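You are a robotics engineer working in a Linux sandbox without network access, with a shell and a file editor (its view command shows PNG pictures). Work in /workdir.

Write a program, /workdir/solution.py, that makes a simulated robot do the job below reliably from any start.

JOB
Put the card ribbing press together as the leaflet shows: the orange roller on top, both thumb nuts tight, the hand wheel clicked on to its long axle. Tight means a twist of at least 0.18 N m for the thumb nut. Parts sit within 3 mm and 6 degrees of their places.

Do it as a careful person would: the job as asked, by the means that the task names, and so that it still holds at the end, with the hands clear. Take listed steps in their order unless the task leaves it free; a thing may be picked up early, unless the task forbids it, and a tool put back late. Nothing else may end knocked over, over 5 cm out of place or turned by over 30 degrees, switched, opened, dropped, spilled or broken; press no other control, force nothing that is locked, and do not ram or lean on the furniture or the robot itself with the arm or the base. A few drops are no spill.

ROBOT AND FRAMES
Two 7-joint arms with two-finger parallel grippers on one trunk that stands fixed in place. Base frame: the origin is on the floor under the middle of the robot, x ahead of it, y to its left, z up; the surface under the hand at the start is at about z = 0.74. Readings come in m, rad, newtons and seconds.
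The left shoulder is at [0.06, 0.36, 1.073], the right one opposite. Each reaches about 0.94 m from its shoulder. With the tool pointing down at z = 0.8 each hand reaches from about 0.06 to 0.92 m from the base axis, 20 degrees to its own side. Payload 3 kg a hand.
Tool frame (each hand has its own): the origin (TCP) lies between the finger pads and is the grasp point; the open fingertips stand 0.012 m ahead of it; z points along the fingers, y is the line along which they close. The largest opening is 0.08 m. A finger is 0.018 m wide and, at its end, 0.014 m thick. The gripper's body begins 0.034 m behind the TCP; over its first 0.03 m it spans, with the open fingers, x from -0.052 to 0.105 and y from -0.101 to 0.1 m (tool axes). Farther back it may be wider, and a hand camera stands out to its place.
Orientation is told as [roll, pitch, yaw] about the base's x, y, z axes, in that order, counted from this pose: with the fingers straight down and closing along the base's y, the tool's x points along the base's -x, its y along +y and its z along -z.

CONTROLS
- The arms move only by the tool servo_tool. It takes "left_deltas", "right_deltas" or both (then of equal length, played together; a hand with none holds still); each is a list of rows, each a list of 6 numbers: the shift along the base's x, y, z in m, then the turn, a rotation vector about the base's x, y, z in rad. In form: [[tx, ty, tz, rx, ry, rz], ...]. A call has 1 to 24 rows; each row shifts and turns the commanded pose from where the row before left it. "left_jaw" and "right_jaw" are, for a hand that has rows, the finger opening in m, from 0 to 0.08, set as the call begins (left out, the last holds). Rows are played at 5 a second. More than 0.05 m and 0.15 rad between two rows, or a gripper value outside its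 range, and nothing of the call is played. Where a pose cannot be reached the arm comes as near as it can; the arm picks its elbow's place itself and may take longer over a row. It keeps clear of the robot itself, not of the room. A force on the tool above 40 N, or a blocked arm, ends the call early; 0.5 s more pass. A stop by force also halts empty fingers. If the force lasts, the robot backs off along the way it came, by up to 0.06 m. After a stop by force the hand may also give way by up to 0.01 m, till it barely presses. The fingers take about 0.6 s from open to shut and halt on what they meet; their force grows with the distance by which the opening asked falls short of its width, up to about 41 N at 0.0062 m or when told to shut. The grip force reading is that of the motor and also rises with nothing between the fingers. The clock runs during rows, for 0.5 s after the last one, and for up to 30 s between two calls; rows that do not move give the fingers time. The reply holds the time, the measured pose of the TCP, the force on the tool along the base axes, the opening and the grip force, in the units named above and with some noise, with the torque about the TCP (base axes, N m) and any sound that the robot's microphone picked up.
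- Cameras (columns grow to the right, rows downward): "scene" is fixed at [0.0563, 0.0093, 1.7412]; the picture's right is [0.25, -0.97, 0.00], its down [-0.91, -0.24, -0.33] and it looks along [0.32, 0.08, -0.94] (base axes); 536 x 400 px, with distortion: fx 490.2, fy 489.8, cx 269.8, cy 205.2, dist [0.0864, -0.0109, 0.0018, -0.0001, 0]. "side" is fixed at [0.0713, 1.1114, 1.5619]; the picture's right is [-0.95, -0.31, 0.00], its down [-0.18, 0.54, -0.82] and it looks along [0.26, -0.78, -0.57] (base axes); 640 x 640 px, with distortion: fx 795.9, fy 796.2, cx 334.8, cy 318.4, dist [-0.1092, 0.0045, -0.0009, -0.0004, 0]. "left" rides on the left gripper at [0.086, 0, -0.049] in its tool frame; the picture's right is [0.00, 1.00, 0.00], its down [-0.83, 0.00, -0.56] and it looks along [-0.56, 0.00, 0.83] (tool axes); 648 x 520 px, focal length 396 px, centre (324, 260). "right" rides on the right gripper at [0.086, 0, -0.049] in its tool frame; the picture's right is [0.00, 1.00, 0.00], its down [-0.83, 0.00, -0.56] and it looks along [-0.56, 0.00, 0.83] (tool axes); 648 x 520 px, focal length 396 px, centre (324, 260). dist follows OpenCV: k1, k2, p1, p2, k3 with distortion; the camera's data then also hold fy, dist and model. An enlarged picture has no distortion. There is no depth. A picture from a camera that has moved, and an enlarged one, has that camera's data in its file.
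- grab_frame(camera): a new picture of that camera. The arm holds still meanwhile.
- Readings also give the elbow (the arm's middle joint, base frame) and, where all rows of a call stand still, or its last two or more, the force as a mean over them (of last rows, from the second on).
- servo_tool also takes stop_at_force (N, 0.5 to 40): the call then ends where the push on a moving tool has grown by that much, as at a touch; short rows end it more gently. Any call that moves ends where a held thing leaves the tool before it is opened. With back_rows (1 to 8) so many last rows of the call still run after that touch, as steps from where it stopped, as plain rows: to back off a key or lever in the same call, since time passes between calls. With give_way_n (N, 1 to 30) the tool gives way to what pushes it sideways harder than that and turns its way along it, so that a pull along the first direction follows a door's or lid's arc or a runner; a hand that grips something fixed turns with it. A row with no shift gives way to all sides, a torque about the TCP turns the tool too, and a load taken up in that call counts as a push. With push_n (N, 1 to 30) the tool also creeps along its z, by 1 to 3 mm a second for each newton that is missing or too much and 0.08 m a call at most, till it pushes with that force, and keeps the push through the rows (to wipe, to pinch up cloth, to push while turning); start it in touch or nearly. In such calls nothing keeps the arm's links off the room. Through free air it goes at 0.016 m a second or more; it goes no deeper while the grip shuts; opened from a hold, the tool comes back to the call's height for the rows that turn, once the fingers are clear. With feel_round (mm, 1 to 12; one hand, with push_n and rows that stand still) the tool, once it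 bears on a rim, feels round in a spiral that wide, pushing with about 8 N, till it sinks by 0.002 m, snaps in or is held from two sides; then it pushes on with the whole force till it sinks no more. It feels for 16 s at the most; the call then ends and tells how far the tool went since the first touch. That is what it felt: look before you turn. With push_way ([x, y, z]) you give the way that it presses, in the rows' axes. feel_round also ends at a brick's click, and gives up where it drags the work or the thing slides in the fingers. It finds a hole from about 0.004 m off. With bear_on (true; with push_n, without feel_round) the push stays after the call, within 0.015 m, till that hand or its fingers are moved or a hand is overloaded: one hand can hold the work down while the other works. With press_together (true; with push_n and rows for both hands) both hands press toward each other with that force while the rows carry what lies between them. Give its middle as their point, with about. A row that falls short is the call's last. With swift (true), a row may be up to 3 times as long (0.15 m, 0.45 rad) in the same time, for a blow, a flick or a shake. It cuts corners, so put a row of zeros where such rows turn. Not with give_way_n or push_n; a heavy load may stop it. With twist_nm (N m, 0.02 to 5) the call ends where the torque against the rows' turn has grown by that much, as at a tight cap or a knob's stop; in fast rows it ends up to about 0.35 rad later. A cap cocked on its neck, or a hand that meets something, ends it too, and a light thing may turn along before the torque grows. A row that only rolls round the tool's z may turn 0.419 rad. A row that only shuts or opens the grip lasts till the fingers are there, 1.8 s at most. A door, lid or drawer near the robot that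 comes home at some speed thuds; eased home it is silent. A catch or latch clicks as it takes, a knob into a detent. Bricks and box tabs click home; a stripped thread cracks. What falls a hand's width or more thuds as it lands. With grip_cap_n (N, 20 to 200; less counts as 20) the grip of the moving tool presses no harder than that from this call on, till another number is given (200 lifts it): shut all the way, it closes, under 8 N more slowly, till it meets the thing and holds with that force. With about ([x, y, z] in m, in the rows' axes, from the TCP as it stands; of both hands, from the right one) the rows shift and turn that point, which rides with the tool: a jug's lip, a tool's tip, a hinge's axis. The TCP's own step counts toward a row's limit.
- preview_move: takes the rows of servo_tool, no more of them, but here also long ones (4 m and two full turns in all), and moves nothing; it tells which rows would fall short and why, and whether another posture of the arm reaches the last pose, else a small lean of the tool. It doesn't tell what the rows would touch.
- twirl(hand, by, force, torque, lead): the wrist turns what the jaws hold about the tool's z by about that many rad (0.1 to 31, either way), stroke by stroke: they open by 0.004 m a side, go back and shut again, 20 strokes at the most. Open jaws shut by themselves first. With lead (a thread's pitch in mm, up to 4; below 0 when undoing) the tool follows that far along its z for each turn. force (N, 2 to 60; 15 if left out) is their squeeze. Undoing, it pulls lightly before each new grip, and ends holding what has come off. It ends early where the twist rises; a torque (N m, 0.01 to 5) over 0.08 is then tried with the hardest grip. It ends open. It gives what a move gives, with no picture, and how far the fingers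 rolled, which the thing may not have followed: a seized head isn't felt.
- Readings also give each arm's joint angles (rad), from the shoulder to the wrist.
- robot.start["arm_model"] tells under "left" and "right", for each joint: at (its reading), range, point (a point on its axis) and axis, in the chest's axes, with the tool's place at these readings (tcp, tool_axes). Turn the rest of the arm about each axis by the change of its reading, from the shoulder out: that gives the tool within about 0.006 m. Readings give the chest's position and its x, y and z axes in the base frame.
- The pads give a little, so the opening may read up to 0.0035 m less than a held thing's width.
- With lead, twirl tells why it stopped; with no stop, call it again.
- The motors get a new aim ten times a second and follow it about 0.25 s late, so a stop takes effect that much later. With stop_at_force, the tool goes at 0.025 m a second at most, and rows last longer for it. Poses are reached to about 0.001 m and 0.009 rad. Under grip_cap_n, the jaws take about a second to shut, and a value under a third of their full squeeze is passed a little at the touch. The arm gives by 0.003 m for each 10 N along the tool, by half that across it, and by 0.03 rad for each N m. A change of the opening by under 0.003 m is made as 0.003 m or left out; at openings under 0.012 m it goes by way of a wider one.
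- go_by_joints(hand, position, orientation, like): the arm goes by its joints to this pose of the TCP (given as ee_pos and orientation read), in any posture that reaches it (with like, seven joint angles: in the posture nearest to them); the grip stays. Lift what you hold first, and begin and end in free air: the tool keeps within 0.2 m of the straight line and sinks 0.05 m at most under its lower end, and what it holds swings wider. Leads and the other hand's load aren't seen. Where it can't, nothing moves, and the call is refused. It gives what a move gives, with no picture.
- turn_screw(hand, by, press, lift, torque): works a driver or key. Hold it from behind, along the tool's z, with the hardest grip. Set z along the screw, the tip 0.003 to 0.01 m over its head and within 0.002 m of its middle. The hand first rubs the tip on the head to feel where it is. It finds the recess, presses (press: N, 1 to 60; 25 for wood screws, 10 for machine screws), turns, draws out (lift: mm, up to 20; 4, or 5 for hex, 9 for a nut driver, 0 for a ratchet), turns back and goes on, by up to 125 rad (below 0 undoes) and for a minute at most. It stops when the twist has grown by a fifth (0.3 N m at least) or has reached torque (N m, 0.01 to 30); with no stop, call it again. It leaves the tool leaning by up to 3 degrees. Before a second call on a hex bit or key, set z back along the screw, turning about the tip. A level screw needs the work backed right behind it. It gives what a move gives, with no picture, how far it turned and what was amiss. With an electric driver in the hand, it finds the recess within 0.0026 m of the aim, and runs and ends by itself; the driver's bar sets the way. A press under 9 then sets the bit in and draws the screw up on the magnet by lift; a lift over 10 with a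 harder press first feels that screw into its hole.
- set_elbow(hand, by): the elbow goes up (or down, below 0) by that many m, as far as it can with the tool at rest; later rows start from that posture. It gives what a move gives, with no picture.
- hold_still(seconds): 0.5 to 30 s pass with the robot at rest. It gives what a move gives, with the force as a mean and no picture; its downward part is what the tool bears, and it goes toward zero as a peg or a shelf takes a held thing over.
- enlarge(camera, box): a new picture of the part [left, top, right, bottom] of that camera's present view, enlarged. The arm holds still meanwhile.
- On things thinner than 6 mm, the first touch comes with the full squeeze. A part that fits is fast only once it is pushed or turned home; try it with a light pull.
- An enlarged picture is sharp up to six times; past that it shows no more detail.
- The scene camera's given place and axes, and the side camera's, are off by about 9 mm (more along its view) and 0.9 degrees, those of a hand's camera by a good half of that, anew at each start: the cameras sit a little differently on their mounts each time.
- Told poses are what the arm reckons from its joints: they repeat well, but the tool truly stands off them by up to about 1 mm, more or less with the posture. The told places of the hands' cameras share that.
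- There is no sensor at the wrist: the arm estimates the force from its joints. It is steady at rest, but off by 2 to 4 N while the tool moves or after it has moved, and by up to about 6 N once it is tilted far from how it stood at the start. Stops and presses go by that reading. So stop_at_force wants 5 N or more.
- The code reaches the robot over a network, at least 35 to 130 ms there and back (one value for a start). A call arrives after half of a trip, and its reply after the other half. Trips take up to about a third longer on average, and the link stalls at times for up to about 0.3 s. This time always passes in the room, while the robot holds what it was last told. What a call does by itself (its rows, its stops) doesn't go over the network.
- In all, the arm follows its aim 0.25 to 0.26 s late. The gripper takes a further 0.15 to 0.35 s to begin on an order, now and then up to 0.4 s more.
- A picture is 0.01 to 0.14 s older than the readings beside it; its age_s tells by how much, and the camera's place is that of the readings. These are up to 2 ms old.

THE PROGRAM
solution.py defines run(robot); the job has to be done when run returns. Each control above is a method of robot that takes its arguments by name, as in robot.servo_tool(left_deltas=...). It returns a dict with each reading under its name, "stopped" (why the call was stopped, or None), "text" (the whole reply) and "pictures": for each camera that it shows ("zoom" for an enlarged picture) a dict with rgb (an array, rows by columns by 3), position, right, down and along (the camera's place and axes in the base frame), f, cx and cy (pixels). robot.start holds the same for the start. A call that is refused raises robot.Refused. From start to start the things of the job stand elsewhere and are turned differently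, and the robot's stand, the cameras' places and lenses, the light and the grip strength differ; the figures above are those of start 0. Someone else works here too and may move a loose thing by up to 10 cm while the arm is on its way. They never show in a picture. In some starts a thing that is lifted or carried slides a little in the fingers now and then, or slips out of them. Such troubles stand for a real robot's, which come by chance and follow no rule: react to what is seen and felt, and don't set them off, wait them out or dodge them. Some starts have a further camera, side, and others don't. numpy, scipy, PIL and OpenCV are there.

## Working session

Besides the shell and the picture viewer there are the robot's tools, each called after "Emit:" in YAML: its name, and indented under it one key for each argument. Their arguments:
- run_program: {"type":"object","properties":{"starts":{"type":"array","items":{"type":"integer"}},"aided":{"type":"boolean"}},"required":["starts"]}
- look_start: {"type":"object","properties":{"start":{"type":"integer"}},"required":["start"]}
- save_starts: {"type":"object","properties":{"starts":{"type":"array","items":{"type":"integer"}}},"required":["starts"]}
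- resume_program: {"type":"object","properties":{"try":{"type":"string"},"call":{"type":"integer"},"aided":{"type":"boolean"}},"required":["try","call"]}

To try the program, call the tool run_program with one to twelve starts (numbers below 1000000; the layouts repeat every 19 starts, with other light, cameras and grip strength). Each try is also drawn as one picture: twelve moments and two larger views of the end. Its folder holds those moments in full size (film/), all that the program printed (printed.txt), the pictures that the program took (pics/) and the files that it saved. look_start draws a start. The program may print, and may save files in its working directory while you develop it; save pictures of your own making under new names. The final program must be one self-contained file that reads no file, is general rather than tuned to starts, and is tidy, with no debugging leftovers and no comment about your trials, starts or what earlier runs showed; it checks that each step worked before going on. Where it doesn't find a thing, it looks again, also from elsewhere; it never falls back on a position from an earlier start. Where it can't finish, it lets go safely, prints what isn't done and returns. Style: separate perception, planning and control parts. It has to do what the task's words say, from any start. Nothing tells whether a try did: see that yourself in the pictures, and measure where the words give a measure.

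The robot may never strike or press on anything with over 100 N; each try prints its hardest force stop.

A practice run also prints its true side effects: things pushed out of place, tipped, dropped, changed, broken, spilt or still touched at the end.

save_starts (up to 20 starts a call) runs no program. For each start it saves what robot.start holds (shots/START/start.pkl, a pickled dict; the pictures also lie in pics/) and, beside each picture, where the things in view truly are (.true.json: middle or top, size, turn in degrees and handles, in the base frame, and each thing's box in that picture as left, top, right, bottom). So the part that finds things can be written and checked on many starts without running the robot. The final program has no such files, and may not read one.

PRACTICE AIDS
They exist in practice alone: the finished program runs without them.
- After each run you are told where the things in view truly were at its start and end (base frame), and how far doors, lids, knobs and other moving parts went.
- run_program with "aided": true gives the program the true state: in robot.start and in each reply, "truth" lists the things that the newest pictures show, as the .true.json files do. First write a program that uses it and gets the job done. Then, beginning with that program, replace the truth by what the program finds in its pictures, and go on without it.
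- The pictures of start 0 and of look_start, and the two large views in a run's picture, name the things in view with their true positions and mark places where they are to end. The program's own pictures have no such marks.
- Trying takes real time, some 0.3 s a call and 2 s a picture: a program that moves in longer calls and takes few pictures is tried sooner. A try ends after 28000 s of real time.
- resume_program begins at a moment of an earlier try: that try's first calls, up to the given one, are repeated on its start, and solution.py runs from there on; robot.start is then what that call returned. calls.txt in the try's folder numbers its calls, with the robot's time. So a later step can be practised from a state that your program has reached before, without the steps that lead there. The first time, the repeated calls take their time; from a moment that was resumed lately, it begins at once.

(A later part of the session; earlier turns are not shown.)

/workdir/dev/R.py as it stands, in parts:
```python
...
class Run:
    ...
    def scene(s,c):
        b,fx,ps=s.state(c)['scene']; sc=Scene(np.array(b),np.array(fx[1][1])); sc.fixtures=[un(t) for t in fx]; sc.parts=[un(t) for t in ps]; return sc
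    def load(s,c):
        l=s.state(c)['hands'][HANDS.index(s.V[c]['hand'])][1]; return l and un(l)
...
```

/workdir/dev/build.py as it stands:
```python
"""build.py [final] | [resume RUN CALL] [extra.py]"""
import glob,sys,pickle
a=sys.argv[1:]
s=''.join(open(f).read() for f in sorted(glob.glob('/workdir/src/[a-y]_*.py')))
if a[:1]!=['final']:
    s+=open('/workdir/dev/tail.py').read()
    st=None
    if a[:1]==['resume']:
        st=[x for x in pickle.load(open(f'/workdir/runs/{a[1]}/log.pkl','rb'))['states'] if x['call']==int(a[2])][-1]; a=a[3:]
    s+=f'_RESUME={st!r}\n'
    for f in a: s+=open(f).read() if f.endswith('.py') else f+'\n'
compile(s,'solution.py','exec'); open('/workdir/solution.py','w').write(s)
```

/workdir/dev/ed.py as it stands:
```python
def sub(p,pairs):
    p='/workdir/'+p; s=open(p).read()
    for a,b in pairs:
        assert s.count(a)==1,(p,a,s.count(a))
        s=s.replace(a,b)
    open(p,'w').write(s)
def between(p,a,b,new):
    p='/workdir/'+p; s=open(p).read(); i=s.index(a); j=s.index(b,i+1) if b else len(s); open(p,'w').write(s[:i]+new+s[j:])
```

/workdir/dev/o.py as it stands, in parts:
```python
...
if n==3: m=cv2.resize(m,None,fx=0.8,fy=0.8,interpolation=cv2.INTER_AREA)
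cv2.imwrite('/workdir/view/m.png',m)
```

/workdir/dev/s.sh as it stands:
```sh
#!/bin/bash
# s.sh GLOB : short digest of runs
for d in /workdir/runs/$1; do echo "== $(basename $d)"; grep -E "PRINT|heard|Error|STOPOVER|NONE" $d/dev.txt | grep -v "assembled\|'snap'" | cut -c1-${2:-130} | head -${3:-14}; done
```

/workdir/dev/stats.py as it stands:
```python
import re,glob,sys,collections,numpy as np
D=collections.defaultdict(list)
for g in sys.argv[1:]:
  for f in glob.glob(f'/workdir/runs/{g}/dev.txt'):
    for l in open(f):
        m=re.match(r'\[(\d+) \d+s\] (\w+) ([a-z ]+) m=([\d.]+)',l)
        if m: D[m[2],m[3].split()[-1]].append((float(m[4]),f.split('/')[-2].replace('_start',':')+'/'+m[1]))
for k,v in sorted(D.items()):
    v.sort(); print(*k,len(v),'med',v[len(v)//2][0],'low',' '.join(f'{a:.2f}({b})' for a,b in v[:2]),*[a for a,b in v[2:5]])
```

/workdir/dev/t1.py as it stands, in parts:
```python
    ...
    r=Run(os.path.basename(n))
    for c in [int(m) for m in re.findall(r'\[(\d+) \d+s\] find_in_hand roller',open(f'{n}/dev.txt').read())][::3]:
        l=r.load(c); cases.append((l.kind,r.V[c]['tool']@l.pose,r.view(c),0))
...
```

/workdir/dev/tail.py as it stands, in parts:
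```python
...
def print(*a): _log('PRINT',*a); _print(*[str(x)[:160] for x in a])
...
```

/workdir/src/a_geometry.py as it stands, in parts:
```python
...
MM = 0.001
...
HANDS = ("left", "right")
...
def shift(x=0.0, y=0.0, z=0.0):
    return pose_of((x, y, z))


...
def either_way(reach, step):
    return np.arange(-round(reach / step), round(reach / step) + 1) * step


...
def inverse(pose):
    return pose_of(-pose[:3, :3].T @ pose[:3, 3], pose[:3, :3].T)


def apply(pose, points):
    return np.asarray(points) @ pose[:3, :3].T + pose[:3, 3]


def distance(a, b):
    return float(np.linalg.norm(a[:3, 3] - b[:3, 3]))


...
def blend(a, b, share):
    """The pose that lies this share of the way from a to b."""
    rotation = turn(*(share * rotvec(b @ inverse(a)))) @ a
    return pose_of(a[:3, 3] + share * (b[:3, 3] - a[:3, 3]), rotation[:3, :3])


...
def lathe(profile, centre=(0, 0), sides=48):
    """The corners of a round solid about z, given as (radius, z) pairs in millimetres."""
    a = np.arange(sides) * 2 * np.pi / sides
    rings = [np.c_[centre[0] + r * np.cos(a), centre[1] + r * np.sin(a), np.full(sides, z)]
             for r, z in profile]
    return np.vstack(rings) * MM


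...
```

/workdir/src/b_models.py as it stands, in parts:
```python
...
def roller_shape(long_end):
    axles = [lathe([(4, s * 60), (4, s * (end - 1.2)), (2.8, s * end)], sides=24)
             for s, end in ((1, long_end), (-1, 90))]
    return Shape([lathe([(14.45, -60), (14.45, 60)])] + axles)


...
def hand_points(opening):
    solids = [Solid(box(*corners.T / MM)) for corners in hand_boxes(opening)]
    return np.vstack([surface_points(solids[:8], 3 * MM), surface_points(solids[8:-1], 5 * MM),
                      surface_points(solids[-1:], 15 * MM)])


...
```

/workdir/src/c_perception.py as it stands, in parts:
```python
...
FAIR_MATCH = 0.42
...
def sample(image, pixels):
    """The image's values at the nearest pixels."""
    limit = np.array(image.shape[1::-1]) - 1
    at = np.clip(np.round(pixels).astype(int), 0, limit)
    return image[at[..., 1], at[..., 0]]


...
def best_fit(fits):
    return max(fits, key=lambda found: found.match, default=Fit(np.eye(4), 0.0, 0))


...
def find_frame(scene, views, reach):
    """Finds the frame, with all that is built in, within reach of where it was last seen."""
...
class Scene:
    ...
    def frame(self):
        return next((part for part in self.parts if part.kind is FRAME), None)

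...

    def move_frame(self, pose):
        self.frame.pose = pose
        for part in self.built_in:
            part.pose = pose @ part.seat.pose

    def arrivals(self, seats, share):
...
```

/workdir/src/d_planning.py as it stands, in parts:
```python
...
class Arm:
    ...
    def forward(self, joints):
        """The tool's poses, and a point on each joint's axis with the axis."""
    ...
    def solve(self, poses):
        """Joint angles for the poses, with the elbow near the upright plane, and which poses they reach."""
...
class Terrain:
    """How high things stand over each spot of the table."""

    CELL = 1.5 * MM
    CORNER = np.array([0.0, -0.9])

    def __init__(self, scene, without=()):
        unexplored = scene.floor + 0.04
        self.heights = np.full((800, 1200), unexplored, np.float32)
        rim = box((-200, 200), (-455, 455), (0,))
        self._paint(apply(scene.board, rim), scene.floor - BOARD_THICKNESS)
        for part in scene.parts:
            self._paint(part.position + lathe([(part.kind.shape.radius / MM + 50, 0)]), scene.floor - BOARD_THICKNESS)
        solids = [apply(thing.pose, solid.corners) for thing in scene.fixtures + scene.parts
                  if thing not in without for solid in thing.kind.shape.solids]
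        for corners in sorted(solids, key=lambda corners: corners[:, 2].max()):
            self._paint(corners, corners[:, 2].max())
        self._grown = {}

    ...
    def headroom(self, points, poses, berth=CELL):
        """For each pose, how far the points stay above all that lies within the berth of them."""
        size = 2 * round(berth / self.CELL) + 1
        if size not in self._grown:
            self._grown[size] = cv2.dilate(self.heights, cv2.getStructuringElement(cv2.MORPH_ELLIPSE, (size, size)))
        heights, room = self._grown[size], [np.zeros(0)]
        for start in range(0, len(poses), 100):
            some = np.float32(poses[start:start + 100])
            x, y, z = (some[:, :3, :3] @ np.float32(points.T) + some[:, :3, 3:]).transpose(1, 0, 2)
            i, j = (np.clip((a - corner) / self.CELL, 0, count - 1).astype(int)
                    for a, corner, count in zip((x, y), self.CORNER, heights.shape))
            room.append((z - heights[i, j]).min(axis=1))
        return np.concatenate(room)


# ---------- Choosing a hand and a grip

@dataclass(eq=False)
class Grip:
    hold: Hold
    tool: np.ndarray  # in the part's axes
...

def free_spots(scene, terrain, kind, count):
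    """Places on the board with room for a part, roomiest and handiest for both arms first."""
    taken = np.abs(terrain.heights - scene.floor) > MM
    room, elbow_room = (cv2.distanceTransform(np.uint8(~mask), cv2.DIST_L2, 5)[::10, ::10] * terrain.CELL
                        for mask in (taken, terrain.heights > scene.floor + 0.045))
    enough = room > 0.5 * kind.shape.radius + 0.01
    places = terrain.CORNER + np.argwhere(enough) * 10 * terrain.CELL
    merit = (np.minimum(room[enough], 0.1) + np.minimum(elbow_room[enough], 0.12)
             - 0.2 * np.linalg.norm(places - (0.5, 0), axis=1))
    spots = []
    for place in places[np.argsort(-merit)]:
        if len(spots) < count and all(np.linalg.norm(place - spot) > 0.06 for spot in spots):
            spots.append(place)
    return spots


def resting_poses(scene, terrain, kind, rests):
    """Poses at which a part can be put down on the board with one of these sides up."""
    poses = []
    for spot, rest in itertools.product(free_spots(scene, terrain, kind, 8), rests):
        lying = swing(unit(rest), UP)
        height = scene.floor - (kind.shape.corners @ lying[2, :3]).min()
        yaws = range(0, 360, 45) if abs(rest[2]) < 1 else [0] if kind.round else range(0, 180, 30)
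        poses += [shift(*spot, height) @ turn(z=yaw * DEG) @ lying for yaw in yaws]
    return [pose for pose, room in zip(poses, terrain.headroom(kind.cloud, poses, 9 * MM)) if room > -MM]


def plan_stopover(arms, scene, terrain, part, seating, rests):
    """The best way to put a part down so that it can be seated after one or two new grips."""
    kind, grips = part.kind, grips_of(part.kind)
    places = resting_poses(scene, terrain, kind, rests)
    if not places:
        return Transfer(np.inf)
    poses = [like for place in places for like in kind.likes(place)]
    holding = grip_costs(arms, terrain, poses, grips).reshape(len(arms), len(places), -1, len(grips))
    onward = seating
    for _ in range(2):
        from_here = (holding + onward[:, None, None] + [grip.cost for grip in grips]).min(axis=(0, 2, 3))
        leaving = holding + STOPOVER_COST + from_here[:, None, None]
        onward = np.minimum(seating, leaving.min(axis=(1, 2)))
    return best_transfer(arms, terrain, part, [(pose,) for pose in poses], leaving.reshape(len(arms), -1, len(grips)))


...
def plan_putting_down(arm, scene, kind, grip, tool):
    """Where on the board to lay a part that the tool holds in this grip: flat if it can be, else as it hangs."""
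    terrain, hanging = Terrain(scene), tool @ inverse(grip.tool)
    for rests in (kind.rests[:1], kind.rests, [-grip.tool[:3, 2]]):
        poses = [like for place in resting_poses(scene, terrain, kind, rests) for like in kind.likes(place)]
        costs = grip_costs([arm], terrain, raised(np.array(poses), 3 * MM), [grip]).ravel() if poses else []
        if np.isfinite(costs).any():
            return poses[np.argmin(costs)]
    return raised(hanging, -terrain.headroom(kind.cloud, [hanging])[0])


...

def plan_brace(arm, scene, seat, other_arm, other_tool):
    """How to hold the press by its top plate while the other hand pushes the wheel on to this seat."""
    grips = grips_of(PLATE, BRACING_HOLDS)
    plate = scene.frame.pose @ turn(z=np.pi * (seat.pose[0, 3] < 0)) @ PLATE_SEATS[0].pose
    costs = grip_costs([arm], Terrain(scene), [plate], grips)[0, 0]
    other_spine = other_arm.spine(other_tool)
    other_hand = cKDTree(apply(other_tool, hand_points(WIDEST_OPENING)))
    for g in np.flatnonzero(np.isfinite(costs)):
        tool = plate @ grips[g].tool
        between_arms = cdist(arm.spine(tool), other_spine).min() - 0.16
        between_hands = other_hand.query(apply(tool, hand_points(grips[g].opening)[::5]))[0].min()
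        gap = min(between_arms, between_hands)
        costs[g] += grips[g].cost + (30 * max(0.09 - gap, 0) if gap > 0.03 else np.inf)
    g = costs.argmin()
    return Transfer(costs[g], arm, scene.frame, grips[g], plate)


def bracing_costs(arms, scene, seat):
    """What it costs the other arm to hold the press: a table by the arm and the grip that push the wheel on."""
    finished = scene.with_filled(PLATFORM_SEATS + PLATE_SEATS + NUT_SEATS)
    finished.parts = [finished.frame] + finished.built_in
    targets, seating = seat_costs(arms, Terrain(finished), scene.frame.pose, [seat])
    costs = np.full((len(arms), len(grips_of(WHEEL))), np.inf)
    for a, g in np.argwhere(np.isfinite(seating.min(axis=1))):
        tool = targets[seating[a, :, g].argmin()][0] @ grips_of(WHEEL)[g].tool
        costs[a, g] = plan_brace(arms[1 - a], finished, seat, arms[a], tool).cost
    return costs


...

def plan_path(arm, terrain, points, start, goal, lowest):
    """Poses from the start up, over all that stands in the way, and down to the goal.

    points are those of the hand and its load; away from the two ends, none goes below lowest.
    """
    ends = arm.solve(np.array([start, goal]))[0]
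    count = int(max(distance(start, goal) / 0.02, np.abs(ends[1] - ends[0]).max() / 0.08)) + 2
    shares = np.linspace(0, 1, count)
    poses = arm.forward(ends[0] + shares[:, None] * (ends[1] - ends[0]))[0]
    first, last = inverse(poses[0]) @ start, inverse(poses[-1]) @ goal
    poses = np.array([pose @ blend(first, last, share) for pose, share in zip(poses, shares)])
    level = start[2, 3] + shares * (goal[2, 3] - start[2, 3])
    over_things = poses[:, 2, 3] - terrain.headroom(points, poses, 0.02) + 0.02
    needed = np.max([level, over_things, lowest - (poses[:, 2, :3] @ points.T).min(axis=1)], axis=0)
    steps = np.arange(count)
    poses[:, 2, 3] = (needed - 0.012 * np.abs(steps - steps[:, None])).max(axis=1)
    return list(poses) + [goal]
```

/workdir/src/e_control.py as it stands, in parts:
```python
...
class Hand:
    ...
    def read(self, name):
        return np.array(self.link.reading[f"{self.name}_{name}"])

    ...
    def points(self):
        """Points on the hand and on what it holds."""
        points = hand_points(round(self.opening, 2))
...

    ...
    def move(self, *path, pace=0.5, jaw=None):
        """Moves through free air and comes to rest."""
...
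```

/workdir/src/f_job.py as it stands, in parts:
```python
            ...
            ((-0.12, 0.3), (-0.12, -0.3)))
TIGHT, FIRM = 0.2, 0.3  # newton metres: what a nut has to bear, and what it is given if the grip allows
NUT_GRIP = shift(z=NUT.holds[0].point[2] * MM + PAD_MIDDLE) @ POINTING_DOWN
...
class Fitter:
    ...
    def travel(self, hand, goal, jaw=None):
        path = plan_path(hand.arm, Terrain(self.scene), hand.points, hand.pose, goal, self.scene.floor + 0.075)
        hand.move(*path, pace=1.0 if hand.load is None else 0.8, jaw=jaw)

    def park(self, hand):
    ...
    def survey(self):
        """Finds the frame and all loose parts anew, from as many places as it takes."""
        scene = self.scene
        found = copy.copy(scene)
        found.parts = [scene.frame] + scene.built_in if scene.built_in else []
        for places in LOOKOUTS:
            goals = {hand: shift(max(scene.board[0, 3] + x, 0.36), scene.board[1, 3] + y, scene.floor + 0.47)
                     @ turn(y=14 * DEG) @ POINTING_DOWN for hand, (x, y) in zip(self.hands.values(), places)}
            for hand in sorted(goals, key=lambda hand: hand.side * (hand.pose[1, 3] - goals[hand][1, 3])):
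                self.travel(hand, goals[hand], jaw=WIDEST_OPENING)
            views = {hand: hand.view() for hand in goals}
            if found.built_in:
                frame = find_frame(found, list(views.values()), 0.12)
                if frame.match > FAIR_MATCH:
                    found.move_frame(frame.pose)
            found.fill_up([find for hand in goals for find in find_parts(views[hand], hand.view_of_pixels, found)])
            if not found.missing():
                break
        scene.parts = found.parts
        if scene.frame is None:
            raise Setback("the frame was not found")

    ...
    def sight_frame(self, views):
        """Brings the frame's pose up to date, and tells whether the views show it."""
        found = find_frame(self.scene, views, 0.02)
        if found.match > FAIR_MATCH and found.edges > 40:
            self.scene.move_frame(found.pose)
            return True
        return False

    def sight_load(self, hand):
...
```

```bash
cd /workdir/dev && python - <<'E'
from ed import *
sub('src/b_models.py',[('lathe([(4, s * 60), (4, s * (end - 1.2)), (2.8, s * end)], sides=24)','lathe([(4.8, s * 60), (4.8, s * (end - 1.5)), (3.3, s * end)], sides=24)')])
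sub('src/d_planning.py',[
('''        unexplored = scene.floor + 0.04
''','''        self.floor = scene.floor
        unexplored = scene.floor + 0.04
'''),
('''        return np.concatenate(room)
''','''        return np.concatenate(room)

    def open_space(self):
        """Three coarse maps: how far it is to anything but bare board, to a tall thing, and to the board's edge."""
        above = self.heights - self.floor
        return [cv2.distanceTransform(np.uint8(~mask), cv2.DIST_L2, 5)[::10, ::10] * self.CELL
                for mask in (np.abs(above) > MM, above > 0.045, above < -MM)]
'''),
('''    CORNER = np.array([0.0, -0.9])
''','''    COARSE_CELL = 10 * CELL
    CORNER = np.array([0.0, -0.9])
'''),
('''def free_spots(scene, terrain, kind, count):''','''def free_spots(terrain, kind, count):'''),
('''    taken = np.abs(terrain.heights - scene.floor) > MM
    room, elbow_room = (cv2.distanceTransform(np.uint8(~mask), cv2.DIST_L2, 5)[::10, ::10] * terrain.CELL
                        for mask in (taken, terrain.heights > scene.floor + 0.045))
''','''    room, elbow_room, _ = terrain.open_space()
'''),
('np.argwhere(enough) * 10 * terrain.CELL','np.argwhere(enough) * terrain.COARSE_CELL'),
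('def resting_poses(scene, terrain, kind, rests):','def resting_poses(terrain, kind, rests):'),
('free_spots(scene, terrain, kind, 8)','free_spots(terrain, kind, 8)'),
('height = scene.floor - (kind','height = terrain.floor - (kind'),
('places = resting_poses(scene, terrain, kind, rests)','places = resting_poses(terrain, kind, rests)'),
('for place in resting_poses(scene, terrain, kind, rests)','for place in resting_poses(terrain, kind, rests)'),
('def plan_brace(arm, scene, seat, other_arm, other_tool):','def plan_brace(arm, scene, seat, other_arm, other_tool, least_gap=0.0):'),
('if gap > 0.03 else np.inf)','if gap > least_gap else np.inf)'),
('arms[a], tool).cost','arms[a], tool, least_gap=0.03).cost'),
])
between('src/d_planning.py','def plan_path(',None,'''def even_sweep(arm, start, goal):
    """Poses from the start to the goal along which the joints turn evenly."""
    ends = arm.solve(np.array([start, goal]))[0]
    count = int(max(distance(start, goal) / 0.02, np.abs(ends[1] - ends[0]).max() / 0.08)) + 2
    poses = arm.forward(np.linspace(*ends, count))[0]
    first, last = inverse(poses[0]) @ start, inverse(poses[-1]) @ goal
    return np.array([pose @ blend(first, last, share) for pose, share in zip(poses, np.linspace(0, 1, count))])


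def lifted_clear(terrain, points, poses, least, clearance, climb):
    """The poses at the least heights, or as much higher as the points need to clear the board and all on it."""
    over_things = poses[:, 2, 3] - terrain.headroom(points, poses, 0.02) + 0.02
    over_board = terrain.floor + clearance - (poses[:, 2, :3] @ points.T).min(axis=1)
    steps, lifted = np.arange(len(poses)), poses.copy()
    lifted[:, 2, 3] = (np.max([least, over_things, over_board], axis=0) - climb * np.abs(steps - steps[:, None])).max(axis=1)
    return lifted


def plan_path(arm, terrain, points, start, goal):
    """Poses that lead the empty hand up, well over all that stands in the way, and down to the goal."""
    poses = even_sweep(arm, start, goal)
    return [*lifted_clear(terrain, points, poses, np.linspace(start[2, 3], goal[2, 3], len(poses)), 0.075, 0.012), goal]


def open_routes(terrain, radius, start, goal, count):
    """Curves between two spots; first those along which a thing of this radius would fall on open board."""
    room, from_tall, from_edge = terrain.open_space()
    danger = 0.3 + sum(weight * np.clip(1 - gap / wanted, 0, 1) for gap, wanted, weight
                       in ((room, 0.03 + radius / 2, 1), (from_tall, 0.08, 1.5), (from_edge, 0.09, 2.5)))
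    s = np.linspace(0, 1, count)[:, None]
    bends = np.array(list(itertools.product(either_way(0.2, 0.05), repeat=4))) * min(1.0, count / 20)
    routes = start + s * (goal - start) + 3 * s * (1 - s) * ((1 - s) * bends[:, None, :2] + s * bends[:, None, 2:])
    middles = ((routes[:, 1:] + routes[:, :-1]) / 2 - terrain.CORNER) / terrain.COARSE_CELL
    strides = np.linalg.norm(np.diff(routes, axis=1), axis=2)
    return routes[np.argsort(np.sum(strides * (sample(danger.T, middles) + 5 * strides), axis=1))]


def plan_carry(arm, terrain, points, load, start, goal):
    """Poses that lead a hand with a part to the goal, low and over open board, where a slip does least harm."""
    poses = even_sweep(arm, start, goal)
    plain = (poses @ load.pose)[:, :2, 3]
    least = np.r_[start[2, 3], np.zeros(len(poses) - 2), goal[2, 3]]
    routes = open_routes(terrain, load.kind.shape.radius, plain[0], plain[-1], len(poses))
    for route in [*routes[[0, 3, 10, 30, 100]], plain]:
        path = np.array([shift(*aside) @ pose for aside, pose in zip(route - plain, poses)])
        path = lifted_clear(terrain, points, path, least, 0.025, 0.025)
        strain = arm.strain(path, terrain)
        if strain.max() < max(strain[0], strain[-1]) + 0.6:
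            break
    return [*path, goal]
''')
sub('src/f_job.py',[
('''        path = plan_path(hand.arm, Terrain(self.scene), hand.points, hand.pose, goal, self.scene.floor + 0.075)
        hand.move(*path, pace=1.0 if hand.load is None else 0.8, jaw=jaw)
''','''        terrain = Terrain(self.scene)
        if hand.load:
            hand.move(*plan_carry(hand.arm, terrain, hand.points, hand.load, hand.pose, goal), pace=0.4)
        else:
            hand.move(*plan_path(hand.arm, terrain, hand.points, hand.pose, goal), pace=1.0, jaw=jaw)
'''),
('TIGHT, FIRM = 0.2, 0.3','TIGHT, FIRM = 0.19, 0.3'),
('''                frame = find_frame(found, list(views.values()), 0.12)
                if frame.match > FAIR_MATCH:
                    found.move_frame(frame.pose)
''','''                found.follow_frame(best_fit(find_frame(found, [view], 0.12) for view in views.values()))
'''),
('''        found = find_frame(self.scene, views, 0.02)
        if found.match > FAIR_MATCH and found.edges > 40:
            self.scene.move_frame(found.pose)
            return True
        return False
''','''        return self.scene.follow_frame(find_frame(self.scene, views, 0.02))
''')])
sub('src/c_perception.py',[('''    def move_frame(self, pose):
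        self.frame.pose = pose
        for part in self.built_in:
            part.pose = pose @ part.seat.pose
''','''    def follow_frame(self, found):
        """Moves the frame to a fit if that is convincing, and tells whether it is. A long move needs more proof."""
        if found.edges < 40 or found.match < np.interp(distance(found.pose, self.frame.pose), (2 * MM, 0.01), (0.32, 0.5)):
            return False
        self.frame.pose = found.pose
        for part in self.built_in:
            part.pose = found.pose @ part.seat.pose
        return True
''')])
E
cat > t_carry.py <<'E'
from R import *
import re
ims=[]
for n in sys.argv[1:]:
    r=Run(n); cs=[int(m) for m in re.findall(r'\[(\d+) \d+s\] find_in_hand',open(f'/workdir/runs/{n}/dev.txt').read())]
    for a,b in zip(cs,cs[1:]):
        A,B=r.V[a]['tool'],r.V[b]['tool']
        if b-a>4 or distance(A,B)<0.12: continue
        sc=r.scene(a); T=Terrain(sc); l=r.load(a); arm=r.arms[HANDS.index(r.V[a]['hand'])]; t=time.time()
        P=np.vstack([hand_points(round(r.V[a]['opening'],2)),apply(l.pose,l.kind.cloud)]); path=plan_carry(arm,T,P,l,A,B)
        im=cv2.cvtColor(np.uint8(np.clip((T.heights-0.73)*2500,0,255)),8)
        for p in even_sweep(arm,A,B): cv2.circle(im,tuple(int(x) for x in (((p@l.pose)[:2,3]-T.CORNER)/T.CELL)[::-1]),2,(255,100,0),-1)
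        for p in path: cv2.circle(im,tuple(int(x) for x in (((p@l.pose)[:2,3]-T.CORNER)/T.CELL)[::-1]),int(2+(p[2,3]-0.78)*60),(0,0,255),2)
        ims.append(cv2.resize(im[180:540,290:990][::-1,::-1],None,fx=.45,fy=.45,interpolation=cv2.INTER_AREA))
print(time.time()-t)
while len(ims)%4: ims.append(ims[0]*0)
cv2.imwrite('/workdir/view/m.png',np.vstack([np.hstack(ims[i:i+4]) for i in range(0,len(ims),4)]))
E
python t_carry.py 014_start50 014_start38
```

```text
0.12091922760009766
```

View /workdir/view/m.png

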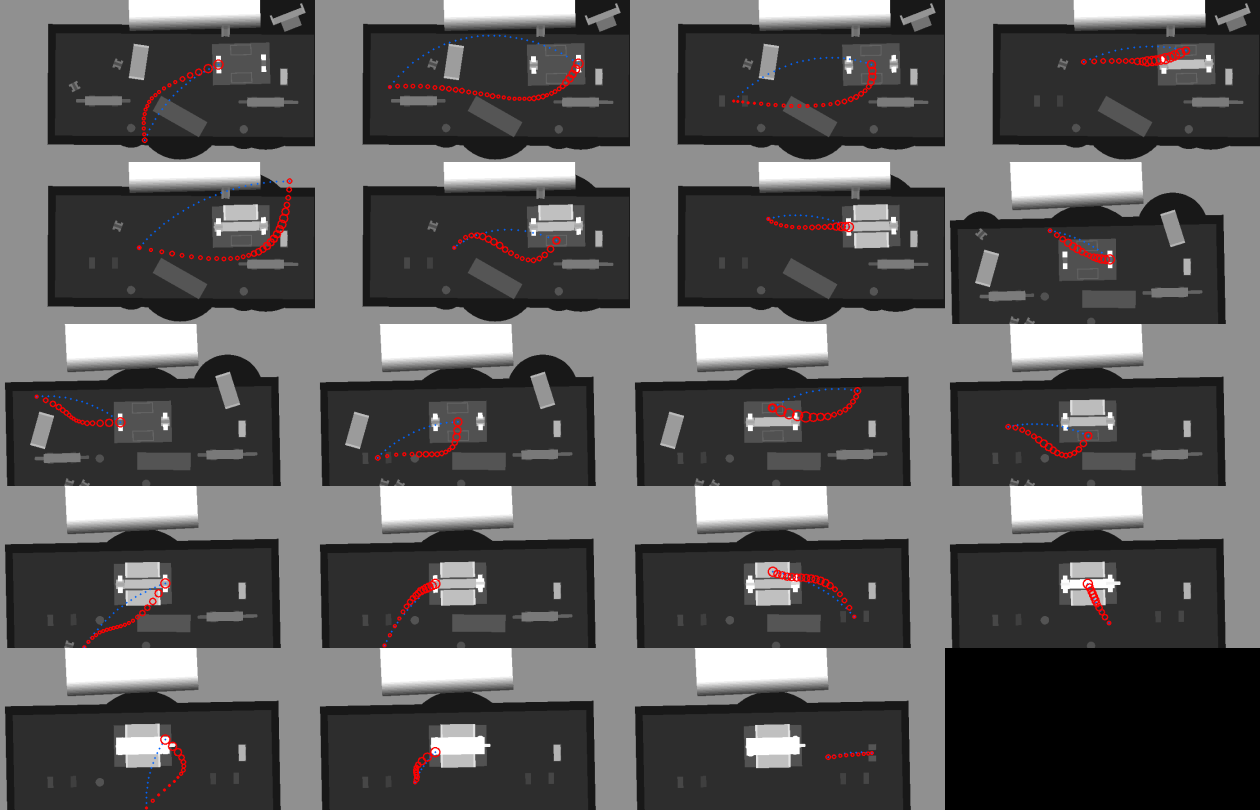

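```bash
cd /workdir && python dev/build.py
```

```text
(no output)
```

Emit:
run_program:
  starts: [50,42,44,45,47,48,49,55]

```text
start 50: the program ran to its end; ended at 428 s after 258 calls; force stops 0; side effects: none; picture: runs/015_start50/film.png
truly, at the start (base frame, m): press frame middle [0.595, -0.219, 0.802], turned -89.0 degrees; bearing block middle [0.343, 0.102, 0.759], turned 88.0 degrees; bearing block middle [0.594, 0.192, 0.763], turned 70.0 degrees; bearing block middle [0.52, 0.335, 0.763], turned 27.0 degrees; bearing block middle [0.673, 0.305, 0.763], turned -124.0 degrees; ribbed roller middle [0.473, 0.24, 0.765], turned 4.0 degrees; ribbed roller middle [0.47, -0.309, 0.765], turned 9.0 degrees; feed platform middle [0.602, 0.122, 0.777], turned -9.0 degrees; feed platform middle [0.745, -0.38, 0.761], turned 111.0 degrees; top plate middle [0.42, -0.015, 0.756], turned 60.0 degrees; thumb nut middle [0.382, 0.148, 0.755], turned -15.0 degrees; thumb nut middle [0.379, -0.228, 0.755], turned 27.0 degrees; hand wheel middle [0.554, -0.361, 0.776], turned -92.0 degrees; ribbing press leaflet middle [0.818, -0.063, 0.873], turned -89.0 degrees; black project board middle [0.526, -0.031, 0.751], turned -90.0 degrees; folded teal t-shirt middle [0.696, -0.632, 0.771], turned -89.0 degrees
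truly, at the end (base frame, m): press frame middle [0.595, -0.219, 0.802], turned -89.0 degrees; bearing block middle [0.597, -0.293, 0.787], turned -89.0 degrees; bearing block middle [0.597, -0.294, 0.817], turned 92.0 degrees; bearing block middle [0.593, -0.145, 0.817], turned 92.0 degrees; bearing block middle [0.594, -0.144, 0.787], turned -89.0 degrees; ribbed roller middle [0.596, -0.219, 0.792], turned -179.0 degrees; ribbed roller middle [0.47, -0.309, 0.765], turned 15.0 degrees; feed platform middle [0.642, -0.217, 0.791], turned -88.0 degrees; feed platform middle [0.549, -0.221, 0.791], turned 91.0 degrees; top plate middle [0.42, -0.015, 0.756], turned 60.0 degrees; thumb nut middle [0.382, 0.148, 0.755], turned -15.0 degrees; thumb nut middle [0.379, -0.228, 0.755], turned 27.0 degrees; hand wheel middle [0.554, -0.361, 0.776], turned -107.0 degrees; black project board middle [0.526, -0.031, 0.751], turned -90.0 degrees; ribbing press leaflet middle [0.818, -0.063, 0.873], turned -89.0 degrees
Setback: stopped in row 5 (right hand): the held thing left the tool
Setback: stopped in row 13 (left hand): the held thing left the tool
                                                 ~~~~~~~~~~~~~^^^^^^^^^^^^^^^^^^^
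  File "solution.py", line 1468, in bracing_costs
    costs[a, g] = plan_brace(arms[1 - a], finished, seat, arms[a], tool, least_gap=0.03).cost
                  ~~~~~~~~~~^^^^^^^^^^^^^^^^^^^^^^^^^^^^^^^^^^^^^^^^^^^^^^^^^^^^^^^^^^^^
  File "solution.py", line 2225, in g
    t=_tm.process_time(); r=f(*a,**k); m=show(r,_sys._getframe(1).f_code.co_name,*a,**k)
                                         ~~~~^^^^^^^^^^^^^^^^^^^^^^^^^^^^^^^^^^^^^^^^^^^
TypeError: <lambda>() got an unexpected keyword argument 'least_gap'

start 42: the program ran to its end; ended at 267 s after 161 calls; force stops 0; side effects: none; picture: runs/015_start42/film.png
truly, at the start (base frame, m): press frame middle [0.598, -0.054, 0.802], turned 87.0 degrees; bearing block middle [0.716, 0.367, 0.763], turned 15.0 degrees; bearing block middle [0.557, 0.145, 0.763], turned 159.0 degrees; bearing block middle [0.553, 0.346, 0.763], turned 168.0 degrees; bearing block middle [0.648, 0.335, 0.763], turned -173.0 degrees; ribbed roller middle [0.507, 0.276, 0.765], turned 2.0 degrees; ribbed roller middle [0.519, -0.273, 0.765], turned 7.0 degrees; feed platform middle [0.679, 0.215, 0.777], turned 74.0 degrees; feed platform middle [0.755, -0.354, 0.776], turned -39.0 degrees; top plate middle [0.461, 0.057, 0.756], turned 88.0 degrees; thumb nut middle [0.462, 0.206, 0.755], turned -123.0 degrees; thumb nut middle [0.432, -0.251, 0.755], turned -113.0 degrees; hand wheel middle [0.605, -0.322, 0.776], turned -91.0 degrees; ribbing press leaflet middle [0.906, 0.051, 0.873], turned -89.0 degrees; black project board middle [0.568, 0.007, 0.751], turned -89.0 degrees; folded teal t-shirt middle [0.746, -0.582, 0.771], turned -89.0 degrees
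truly, at the end (base frame, m): press frame middle [0.598, -0.054, 0.802], turned 87.0 degrees; bearing block middle [0.601, 0.02, 0.787], turned 88.0 degrees; bearing block middle [0.594, -0.129, 0.787], turned 87.0 degrees; bearing block middle [0.594, -0.13, 0.817], turned 87.0 degrees; bearing block middle [0.601, 0.021, 0.817], turned -93.0 degrees; ribbed roller middle [0.598, -0.054, 0.792], turned -3.0 degrees; ribbed roller middle [0.519, -0.273, 0.765], turned 12.0 degrees; feed platform middle [0.645, -0.056, 0.791], turned 87.0 degrees; feed platform middle [0.551, -0.052, 0.791], turned -93.0 degrees; top plate middle [0.461, 0.057, 0.756], turned 88.0 degrees; thumb nut middle [0.462, 0.206, 0.755], turned -123.0 degrees; thumb nut middle [0.432, -0.251, 0.755], turned -113.0 degrees; hand wheel middle [0.605, -0.322, 0.776], turned -106.0 degrees; black project board middle [0.568, 0.007, 0.751], turned -89.0 degrees; ribbing press leaflet middle [0.906, 0.051, 0.873], turned -89.0 degrees
                                                 ~~~~~~~~~~~~~^^^^^^^^^^^^^^^^^^^
  File "solution.py", line 1468, in bracing_costs
    costs[a, g] = plan_brace(arms[1 - a], finished, seat, arms[a], tool, least_gap=0.03).cost
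                  ~~~~~~~~~~^^^^^^^^^^^^^^^^^^^^^^^^^^^^^^^^^^^^^^^^^^^^^^^^^^^^^^^^^^^^
  File "solution.py", line 2225, in g
    t=_tm.process_time(); r=f(*a,**k); m=show(r,_sys._getframe(1).f_code.co_name,*a,**k)
                                         ~~~~^^^^^^^^^^^^^^^^^^^^^^^^^^^^^^^^^^^^^^^^^^^
TypeError: <lambda>() got an unexpected keyword argument 'least_gap'

start 44: the program ran to its end; ended at 329 s after 184 calls; force stops 0; side effects: none; picture: runs/015_start44/film.png
truly, at the start (base frame, m): press frame middle [0.642, 0.052, 0.802], turned -110.0 degrees; bearing block middle [0.455, 0.229, 0.763], turned 115.0 degrees; bearing block middle [0.459, 0.424, 0.763], turned 31.0 degrees; bearing block middle [0.448, 0.115, 0.763], turned -70.0 degrees; bearing block middle [0.642, 0.564, 0.753], turned 42.0 degrees; ribbed roller middle [0.513, 0.375, 0.765], turned 1.0 degrees; ribbed roller middle [0.506, -0.174, 0.765], turned 7.0 degrees; feed platform middle [0.703, 0.443, 0.777], turned -56.0 degrees; feed platform middle [0.426, -0.226, 0.777], turned -86.0 degrees; top plate middle [0.425, -0.037, 0.756], turned 105.0 degrees; thumb nut middle [0.592, 0.398, 0.755], turned -53.0 degrees; thumb nut middle [0.663, -0.229, 0.755], turned -97.0 degrees; hand wheel middle [0.59, -0.226, 0.776], turned -92.0 degrees; folded teal t-shirt middle [0.746, -0.482, 0.771], turned -89.0 degrees; folded teal t-shirt middle [0.749, -0.478, 0.75], turned -91.0 degrees; black project board middle [0.564, 0.104, 0.751], turned -91.0 degrees
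truly, at the end (base frame, m): press frame middle [0.642, 0.052, 0.802], turned -110.0 degrees; bearing block middle [0.616, -0.019, 0.787], turned 70.0 degrees; bearing block middle [0.668, 0.122, 0.817], turned 70.0 degrees; bearing block middle [0.668, 0.122, 0.787], turned -110.0 degrees; bearing block middle [0.615, -0.019, 0.817], turned 69.0 degrees; ribbed roller middle [0.642, 0.053, 0.792], turned -20.0 degrees; ribbed roller middle [0.506, -0.174, 0.765], turned 11.0 degrees; feed platform middle [0.686, 0.035, 0.791], turned -110.0 degrees; feed platform middle [0.597, 0.069, 0.791], turned -110.0 degrees; top plate middle [0.425, -0.037, 0.756], turned 105.0 degrees; thumb nut middle [0.592, 0.398, 0.755], turned -53.0 degrees; thumb nut middle [0.663, -0.229, 0.755], turned -97.0 degrees; hand wheel middle [0.59, -0.226, 0.776], turned -106.0 degrees; black project board middle [0.564, 0.104, 0.751], turned -91.0 degrees; ribbing press leaflet middle [0.895, 0.067, 0.873], turned -93.0 degrees
                                                 ~~~~~~~~~~~~~^^^^^^^^^^^^^^^^^^^
  File "solution.py", line 1468, in bracing_costs
    costs[a, g] = plan_brace(arms[1 - a], finished, seat, arms[a], tool, least_gap=0.03).cost
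                  ~~~~~~~~~~^^^^^^^^^^^^^^^^^^^^^^^^^^^^^^^^^^^^^^^^^^^^^^^^^^^^^^^^^^^^
  File "solution.py", line 2225, in g
    t=_tm.process_time(); r=f(*a,**k); m=show(r,_sys._getframe(1).f_code.co_name,*a,**k)
                                         ~~~~^^^^^^^^^^^^^^^^^^^^^^^^^^^^^^^^^^^^^^^^^^^
TypeError: <lambda>() got an unexpected keyword argument 'least_gap'

start 45: the program ran to its end; ended at 386 s after 260 calls; force stops 0; side effects: none; picture: runs/015_start45/film.png
truly, at the start (base frame, m): press frame middle [0.73, -0.084, 0.802], turned -97.0 degrees; bearing block middle [0.608, 0.145, 0.763], turned 135.0 degrees; bearing block middle [0.518, 0.327, 0.763], turned 19.0 degrees; bearing block middle [0.713, 0.13, 0.763], turned 157.0 degrees; bearing block middle [0.532, 0.132, 0.763], turned -179.0 degrees; ribbed roller middle [0.574, 0.282, 0.765], turned 3.0 degrees; ribbed roller middle [0.575, -0.267, 0.765], turned 9.0 degrees; feed platform middle [0.766, 0.378, 0.777], turned -121.0 degrees; feed platform middle [0.756, -0.265, 0.777], turned 113.0 degrees; top plate middle [0.49, -0.226, 0.756], turned -69.0 degrees; thumb nut middle [0.642, 0.301, 0.755], turned 116.0 degrees; thumb nut middle [0.657, -0.384, 0.755], turned -21.0 degrees; hand wheel middle [0.66, -0.318, 0.776], turned -91.0 degrees; black project board middle [0.629, 0.012, 0.751], turned -90.0 degrees; ribbing press leaflet middle [0.967, -0.027, 0.873], turned -79.0 degrees
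truly, at the end (base frame, m): press frame middle [0.729, -0.084, 0.802], turned -97.0 degrees; bearing block middle [0.721, -0.159, 0.787], turned 83.0 degrees; bearing block middle [0.721, -0.158, 0.817], turned -97.0 degrees; bearing block middle [0.738, -0.01, 0.817], turned 83.0 degrees; bearing block middle [0.738, -0.01, 0.787], turned 83.0 degrees; ribbed roller middle [0.73, -0.083, 0.792], turned -7.0 degrees; ribbed roller middle [0.575, -0.267, 0.765], turned 11.0 degrees; feed platform middle [0.683, -0.078, 0.791], turned -96.0 degrees; feed platform middle [0.776, -0.09, 0.791], turned 83.0 degrees; top plate middle [0.49, -0.226, 0.756], turned -69.0 degrees; thumb nut middle [0.642, 0.301, 0.755], turned 116.0 degrees; thumb nut middle [0.657, -0.384, 0.755], turned -21.0 degrees; hand wheel middle [0.66, -0.318, 0.776], turned -104.0 degrees; black project board middle [0.629, 0.012, 0.751], turned -90.0 degrees; ribbing press leaflet middle [0.967, -0.027, 0.873], turned -79.0 degrees; folded teal t-shirt middle [0.796, -0.582, 0.771], turned -89.0 degrees
Setback: the right hand fell short
Setback: the right hand fell short
Setback: the right hand fell short
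Setback: the right hand fell short
                                                 ~~~~~~~~~~~~~^^^^^^^^^^^^^^^^^^^
  File "solution.py", line 1468, in bracing_costs
    costs[a, g] = plan_brace(arms[1 - a], finished, seat, arms[a], tool, least_gap=0.03).cost
                  ~~~~~~~~~~^^^^^^^^^^^^^^^^^^^^^^^^^^^^^^^^^^^^^^^^^^^^^^^^^^^^^^^^^^^^
  File "solution.py", line 2225, in g
    t=_tm.process_time(); r=f(*a,**k); m=show(r,_sys._getframe(1).f_code.co_name,*a,**k)
                                         ~~~~^^^^^^^^^^^^^^^^^^^^^^^^^^^^^^^^^^^^^^^^^^^
TypeError: <lambda>() got an unexpected keyword argument 'least_gap'

start 47: the program ran to its end; ended at 326 s after 196 calls; force stops 0; side effects: none; picture: runs/015_start47/film.png
truly, at the start (base frame, m): press frame middle [0.537, 0.156, 0.802], turned -89.0 degrees; bearing block middle [0.48, 0.497, 0.763], turned 31.0 degrees; bearing block middle [0.477, 0.444, 0.763], turned -150.0 degrees; bearing block middle [0.341, 0.24, 0.763], turned -55.0 degrees; bearing block middle [0.354, 0.378, 0.763], turned -60.0 degrees; ribbed roller middle [0.419, 0.425, 0.765], turned -1.0 degrees; ribbed roller middle [0.425, -0.124, 0.765], turned 6.0 degrees; feed platform middle [0.633, 0.456, 0.777], turned -61.0 degrees; feed platform middle [0.508, -0.019, 0.777], turned -88.0 degrees; top plate middle [0.391, 0.09, 0.756], turned 105.0 degrees; thumb nut middle [0.54, 0.311, 0.755], turned 58.0 degrees; thumb nut middle [0.33, -0.062, 0.755], turned -138.0 degrees; hand wheel middle [0.51, -0.174, 0.776], turned -93.0 degrees; folded teal t-shirt middle [0.646, -0.432, 0.771], turned -89.0 degrees; folded teal t-shirt middle [0.648, -0.428, 0.75], turned -91.0 degrees; black project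 board middle [0.477, 0.156, 0.751], turned -89.0 degrees
truly, at the end (base frame, m): press frame middle [0.537, 0.156, 0.802], turned -89.0 degrees; bearing block middle [0.536, 0.231, 0.787], turned 91.0 degrees; bearing block middle [0.537, 0.231, 0.817], turned -89.0 degrees; bearing block middle [0.538, 0.081, 0.787], turned -89.0 degrees; bearing block middle [0.538, 0.081, 0.817], turned -90.0 degrees; ribbed roller middle [0.537, 0.156, 0.792], turned -179.0 degrees; ribbed roller middle [0.425, -0.124, 0.765], turned 8.0 degrees; feed platform middle [0.584, 0.157, 0.791], turned -89.0 degrees; feed platform middle [0.491, 0.156, 0.791], turned -89.0 degrees; top plate middle [0.391, 0.09, 0.756], turned 105.0 degrees; thumb nut middle [0.54, 0.311, 0.755], turned 58.0 degrees; thumb nut middle [0.33, -0.062, 0.755], turned -138.0 degrees; hand wheel middle [0.51, -0.174, 0.776], turned -107.0 degrees; black project board middle [0.477, 0.156, 0.751], turned -89.0 degrees; ribbing press leaflet middle [0.813, 0.117, 0.873], turned -86.0 degrees
Setback: the grey roller has slid too far in the fingers
                                                 ~~~~~~~~~~~~~^^^^^^^^^^^^^^^^^^^
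  File "solution.py", line 1468, in bracing_costs
    costs[a, g] = plan_brace(arms[1 - a], finished, seat, arms[a], tool, least_gap=0.03).cost
                  ~~~~~~~~~~^^^^^^^^^^^^^^^^^^^^^^^^^^^^^^^^^^^^^^^^^^^^^^^^^^^^^^^^^^^^
  File "solution.py", line 2225, in g
    t=_tm.process_time(); r=f(*a,**k); m=show(r,_sys._getframe(1).f_code.co_name,*a,**k)
                                         ~~~~^^^^^^^^^^^^^^^^^^^^^^^^^^^^^^^^^^^^^^^^^^^
TypeError: <lambda>() got an unexpected keyword argument 'least_gap'

start 48: the program ran to its end; ended at 313 s after 184 calls; force stops 0; side effects: none; picture: runs/015_start48/film.png
truly, at the start (base frame, m): press frame middle [0.507, 0.114, 0.802], turned 74.0 degrees; bearing block middle [0.24, 0.154, 0.758], turned 161.0 degrees; bearing block middle [0.485, 0.304, 0.763], turned -31.0 degrees; bearing block middle [0.583, 0.252, 0.763], turned 179.0 degrees; bearing block middle [0.324, 0.235, 0.763], turned -130.0 degrees; ribbed roller middle [0.37, 0.37, 0.765], turned -1.0 degrees; ribbed roller middle [0.37, -0.179, 0.765], turned 3.0 degrees; feed platform middle [0.487, 0.477, 0.777], turned 68.0 degrees; feed platform middle [0.289, -0.124, 0.777], turned 55.0 degrees; top plate middle [0.335, 0.1, 0.756], turned -90.0 degrees; thumb nut middle [0.571, 0.444, 0.755], turned -69.0 degrees; thumb nut middle [0.248, 0.015, 0.751], turned 116.0 degrees; hand wheel middle [0.455, -0.23, 0.776], turned -90.0 degrees; black project board middle [0.425, 0.1, 0.751], turned -90.0 degrees; ribbing press leaflet middle [0.758, 0.098, 0.873], turned -101.0 degrees
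truly, at the end (base frame, m): press frame middle [0.507, 0.114, 0.802], turned 74.0 degrees; bearing block middle [0.487, 0.042, 0.817], turned -106.0 degrees; bearing block middle [0.527, 0.187, 0.817], turned -106.0 degrees; bearing block middle [0.528, 0.186, 0.787], turned -105.0 degrees; bearing block middle [0.487, 0.042, 0.787], turned 74.0 degrees; ribbed roller middle [0.508, 0.114, 0.792], turned -16.0 degrees; ribbed roller middle [0.37, -0.179, 0.765], turned 5.0 degrees; feed platform middle [0.462, 0.127, 0.791], turned 74.0 degrees; feed platform middle [0.552, 0.102, 0.791], turned 74.0 degrees; top plate middle [0.335, 0.1, 0.756], turned -90.0 degrees; thumb nut middle [0.571, 0.444, 0.755], turned -69.0 degrees; thumb nut middle [0.248, 0.015, 0.751], turned 116.0 degrees; hand wheel middle [0.455, -0.23, 0.776], turned -90.0 degrees; black project board middle [0.425, 0.1, 0.751], turned -90.0 degrees; ribbing press leaflet middle [0.758, 0.098, 0.873], turned -101.0 degrees
                                                 ~~~~~~~~~~~~~^^^^^^^^^^^^^^^^^^^
  File "solution.py", line 1468, in bracing_costs
    costs[a, g] = plan_brace(arms[1 - a], finished, seat, arms[a], tool, least_gap=0.03).cost
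                  ~~~~~~~~~~^^^^^^^^^^^^^^^^^^^^^^^^^^^^^^^^^^^^^^^^^^^^^^^^^^^^^^^^^^^^
  File "solution.py", line 2225, in g
    t=_tm.process_time(); r=f(*a,**k); m=show(r,_sys._getframe(1).f_code.co_name,*a,**k)
                                         ~~~~^^^^^^^^^^^^^^^^^^^^^^^^^^^^^^^^^^^^^^^^^^^
TypeError: <lambda>() got an unexpected keyword argument 'least_gap'

start 49: the program ran to its end; ended at 279 s after 157 calls; force stops 0; side effects: none; picture: runs/015_start49/film.png
truly, at the start (base frame, m): press frame middle [0.496, 0.057, 0.802], turned -170.0 degrees; bearing block middle [0.518, 0.426, 0.763], turned 73.0 degrees; bearing block middle [0.308, 0.345, 0.763], turned -29.0 degrees; bearing block middle [0.35, 0.246, 0.763], turned 127.0 degrees; bearing block middle [0.51, 0.293, 0.763], turned -36.0 degrees; ribbed roller middle [0.37, 0.37, 0.765], turned 0.0 degrees; ribbed roller middle [0.37, -0.179, 0.765], turned 7.0 degrees; feed platform middle [0.476, 0.497, 0.777], turned -168.0 degrees; feed platform middle [0.566, -0.216, 0.777], turned -54.0 degrees; top plate middle [0.288, 0.065, 0.756], turned 95.0 degrees; thumb nut middle [0.262, 0.253, 0.755], turned 47.0 degrees; thumb nut middle [0.584, 0.181, 0.755], turned -95.0 degrees; hand wheel middle [0.455, -0.23, 0.776], turned -92.0 degrees; ribbing press leaflet middle [0.75, 0.164, 0.873], turned -91.0 degrees; black project board middle [0.425, 0.1, 0.751], turned -90.0 degrees; folded teal t-shirt middle [0.596, -0.482, 0.771], turned -89.0 degrees
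truly, at the end (base frame, m): press frame middle [0.496, 0.057, 0.802], turned -170.0 degrees; bearing block middle [0.57, 0.071, 0.787], turned 10.0 degrees; bearing block middle [0.422, 0.044, 0.817], turned -170.0 degrees; bearing block middle [0.422, 0.044, 0.787], turned -170.0 degrees; bearing block middle [0.57, 0.07, 0.817], turned -170.0 degrees; ribbed roller middle [0.495, 0.057, 0.792], turned -79.0 degrees; ribbed roller middle [0.37, -0.179, 0.765], turned 8.0 degrees; feed platform middle [0.504, 0.011, 0.791], turned 10.0 degrees; feed platform middle [0.487, 0.103, 0.791], turned 11.0 degrees; top plate middle [0.288, 0.065, 0.756], turned 95.0 degrees; thumb nut middle [0.262, 0.253, 0.755], turned 47.0 degrees; thumb nut middle [0.584, 0.181, 0.755], turned -95.0 degrees; hand wheel middle [0.455, -0.23, 0.776], turned -106.0 degrees; black project board middle [0.425, 0.1, 0.751], turned -90.0 degrees; ribbing press leaflet middle [0.75, 0.164, 0.873], turned -91.0 degrees
                                                 ~~~~~~~~~~~~~^^^^^^^^^^^^^^^^^^^
  File "solution.py", line 1468, in bracing_costs
    costs[a, g] = plan_brace(arms[1 - a], finished, seat, arms[a], tool, least_gap=0.03).cost
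                  ~~~~~~~~~~^^^^^^^^^^^^^^^^^^^^^^^^^^^^^^^^^^^^^^^^^^^^^^^^^^^^^^^^^^^^
  File "solution.py", line 2225, in g
    t=_tm.process_time(); r=f(*a,**k); m=show(r,_sys._getframe(1).f_code.co_name,*a,**k)
                                         ~~~~^^^^^^^^^^^^^^^^^^^^^^^^^^^^^^^^^^^^^^^^^^^
TypeError: <lambda>() got an unexpected keyword argument 'least_gap'

start 55: the program ran to its end; ended at 416 s after 218 calls; force stops 0; side effects: none; picture: runs/015_start55/film.png
truly, at the start (base frame, m): press frame middle [0.547, 0.057, 0.802], turned -70.0 degrees; bearing block middle [0.465, 0.409, 0.763], turned 84.0 degrees; bearing block middle [0.29, 0.22, 0.759], turned 137.0 degrees; bearing block middle [0.676, 0.288, 0.753], turned 162.0 degrees; bearing block middle [0.656, 0.402, 0.76], turned -69.0 degrees; ribbed roller middle [0.42, 0.32, 0.765], turned -1.0 degrees; ribbed roller middle [0.42, -0.229, 0.765], turned 3.0 degrees; feed platform middle [0.571, 0.479, 0.777], turned -73.0 degrees; feed platform middle [0.616, -0.218, 0.777], turned -179.0 degrees; top plate middle [0.377, 0.071, 0.756], turned 83.0 degrees; thumb nut middle [0.586, 0.267, 0.755], turned 125.0 degrees; thumb nut middle [0.353, -0.22, 0.755], turned -2.0 degrees; hand wheel middle [0.505, -0.28, 0.776], turned -92.0 degrees; black project board middle [0.475, 0.05, 0.751], turned -90.0 degrees; ribbing press leaflet middle [0.809, 0.005, 0.873], turned -84.0 degrees
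truly, at the end (base frame, m): press frame middle [0.547, 0.057, 0.802], turned -70.0 degrees; bearing block middle [0.522, 0.128, 0.787], turned 110.0 degrees; bearing block middle [0.573, -0.014, 0.817], turned -70.0 degrees; bearing block middle [0.521, 0.128, 0.817], turned -70.0 degrees; bearing block middle [0.573, -0.014, 0.787], turned -70.0 degrees; ribbed roller middle [0.548, 0.057, 0.792], turned 20.0 degrees; ribbed roller middle [0.42, -0.229, 0.765], turned 5.0 degrees; feed platform middle [0.591, 0.073, 0.791], turned -70.0 degrees; feed platform middle [0.503, 0.04, 0.791], turned -70.0 degrees; top plate middle [0.377, 0.071, 0.756], turned 83.0 degrees; thumb nut middle [0.586, 0.267, 0.755], turned 125.0 degrees; thumb nut middle [0.353, -0.22, 0.755], turned -2.0 degrees; hand wheel middle [0.505, -0.28, 0.776], turned -106.0 degrees; black project board middle [0.475, 0.05, 0.751], turned -90.0 degrees; ribbing press leaflet middle [0.809, 0.005, 0.873], turned -84.0 degrees
                                                 ~~~~~~~~~~~~~^^^^^^^^^^^^^^^^^^^
  File "solution.py", line 1468, in bracing_costs
    costs[a, g] = plan_brace(arms[1 - a], finished, seat, arms[a], tool, least_gap=0.03).cost
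                  ~~~~~~~~~~^^^^^^^^^^^^^^^^^^^^^^^^^^^^^^^^^^^^^^^^^^^^^^^^^^^^^^^^^^^^
  File "solution.py", line 2225, in g
    t=_tm.process_time(); r=f(*a,**k); m=show(r,_sys._getframe(1).f_code.co_name,*a,**k)
                                         ~~~~^^^^^^^^^^^^^^^^^^^^^^^^^^^^^^^^^^^^^^^^^^^
TypeError: <lambda>() got an unexpected keyword argument 'least_gap'
```

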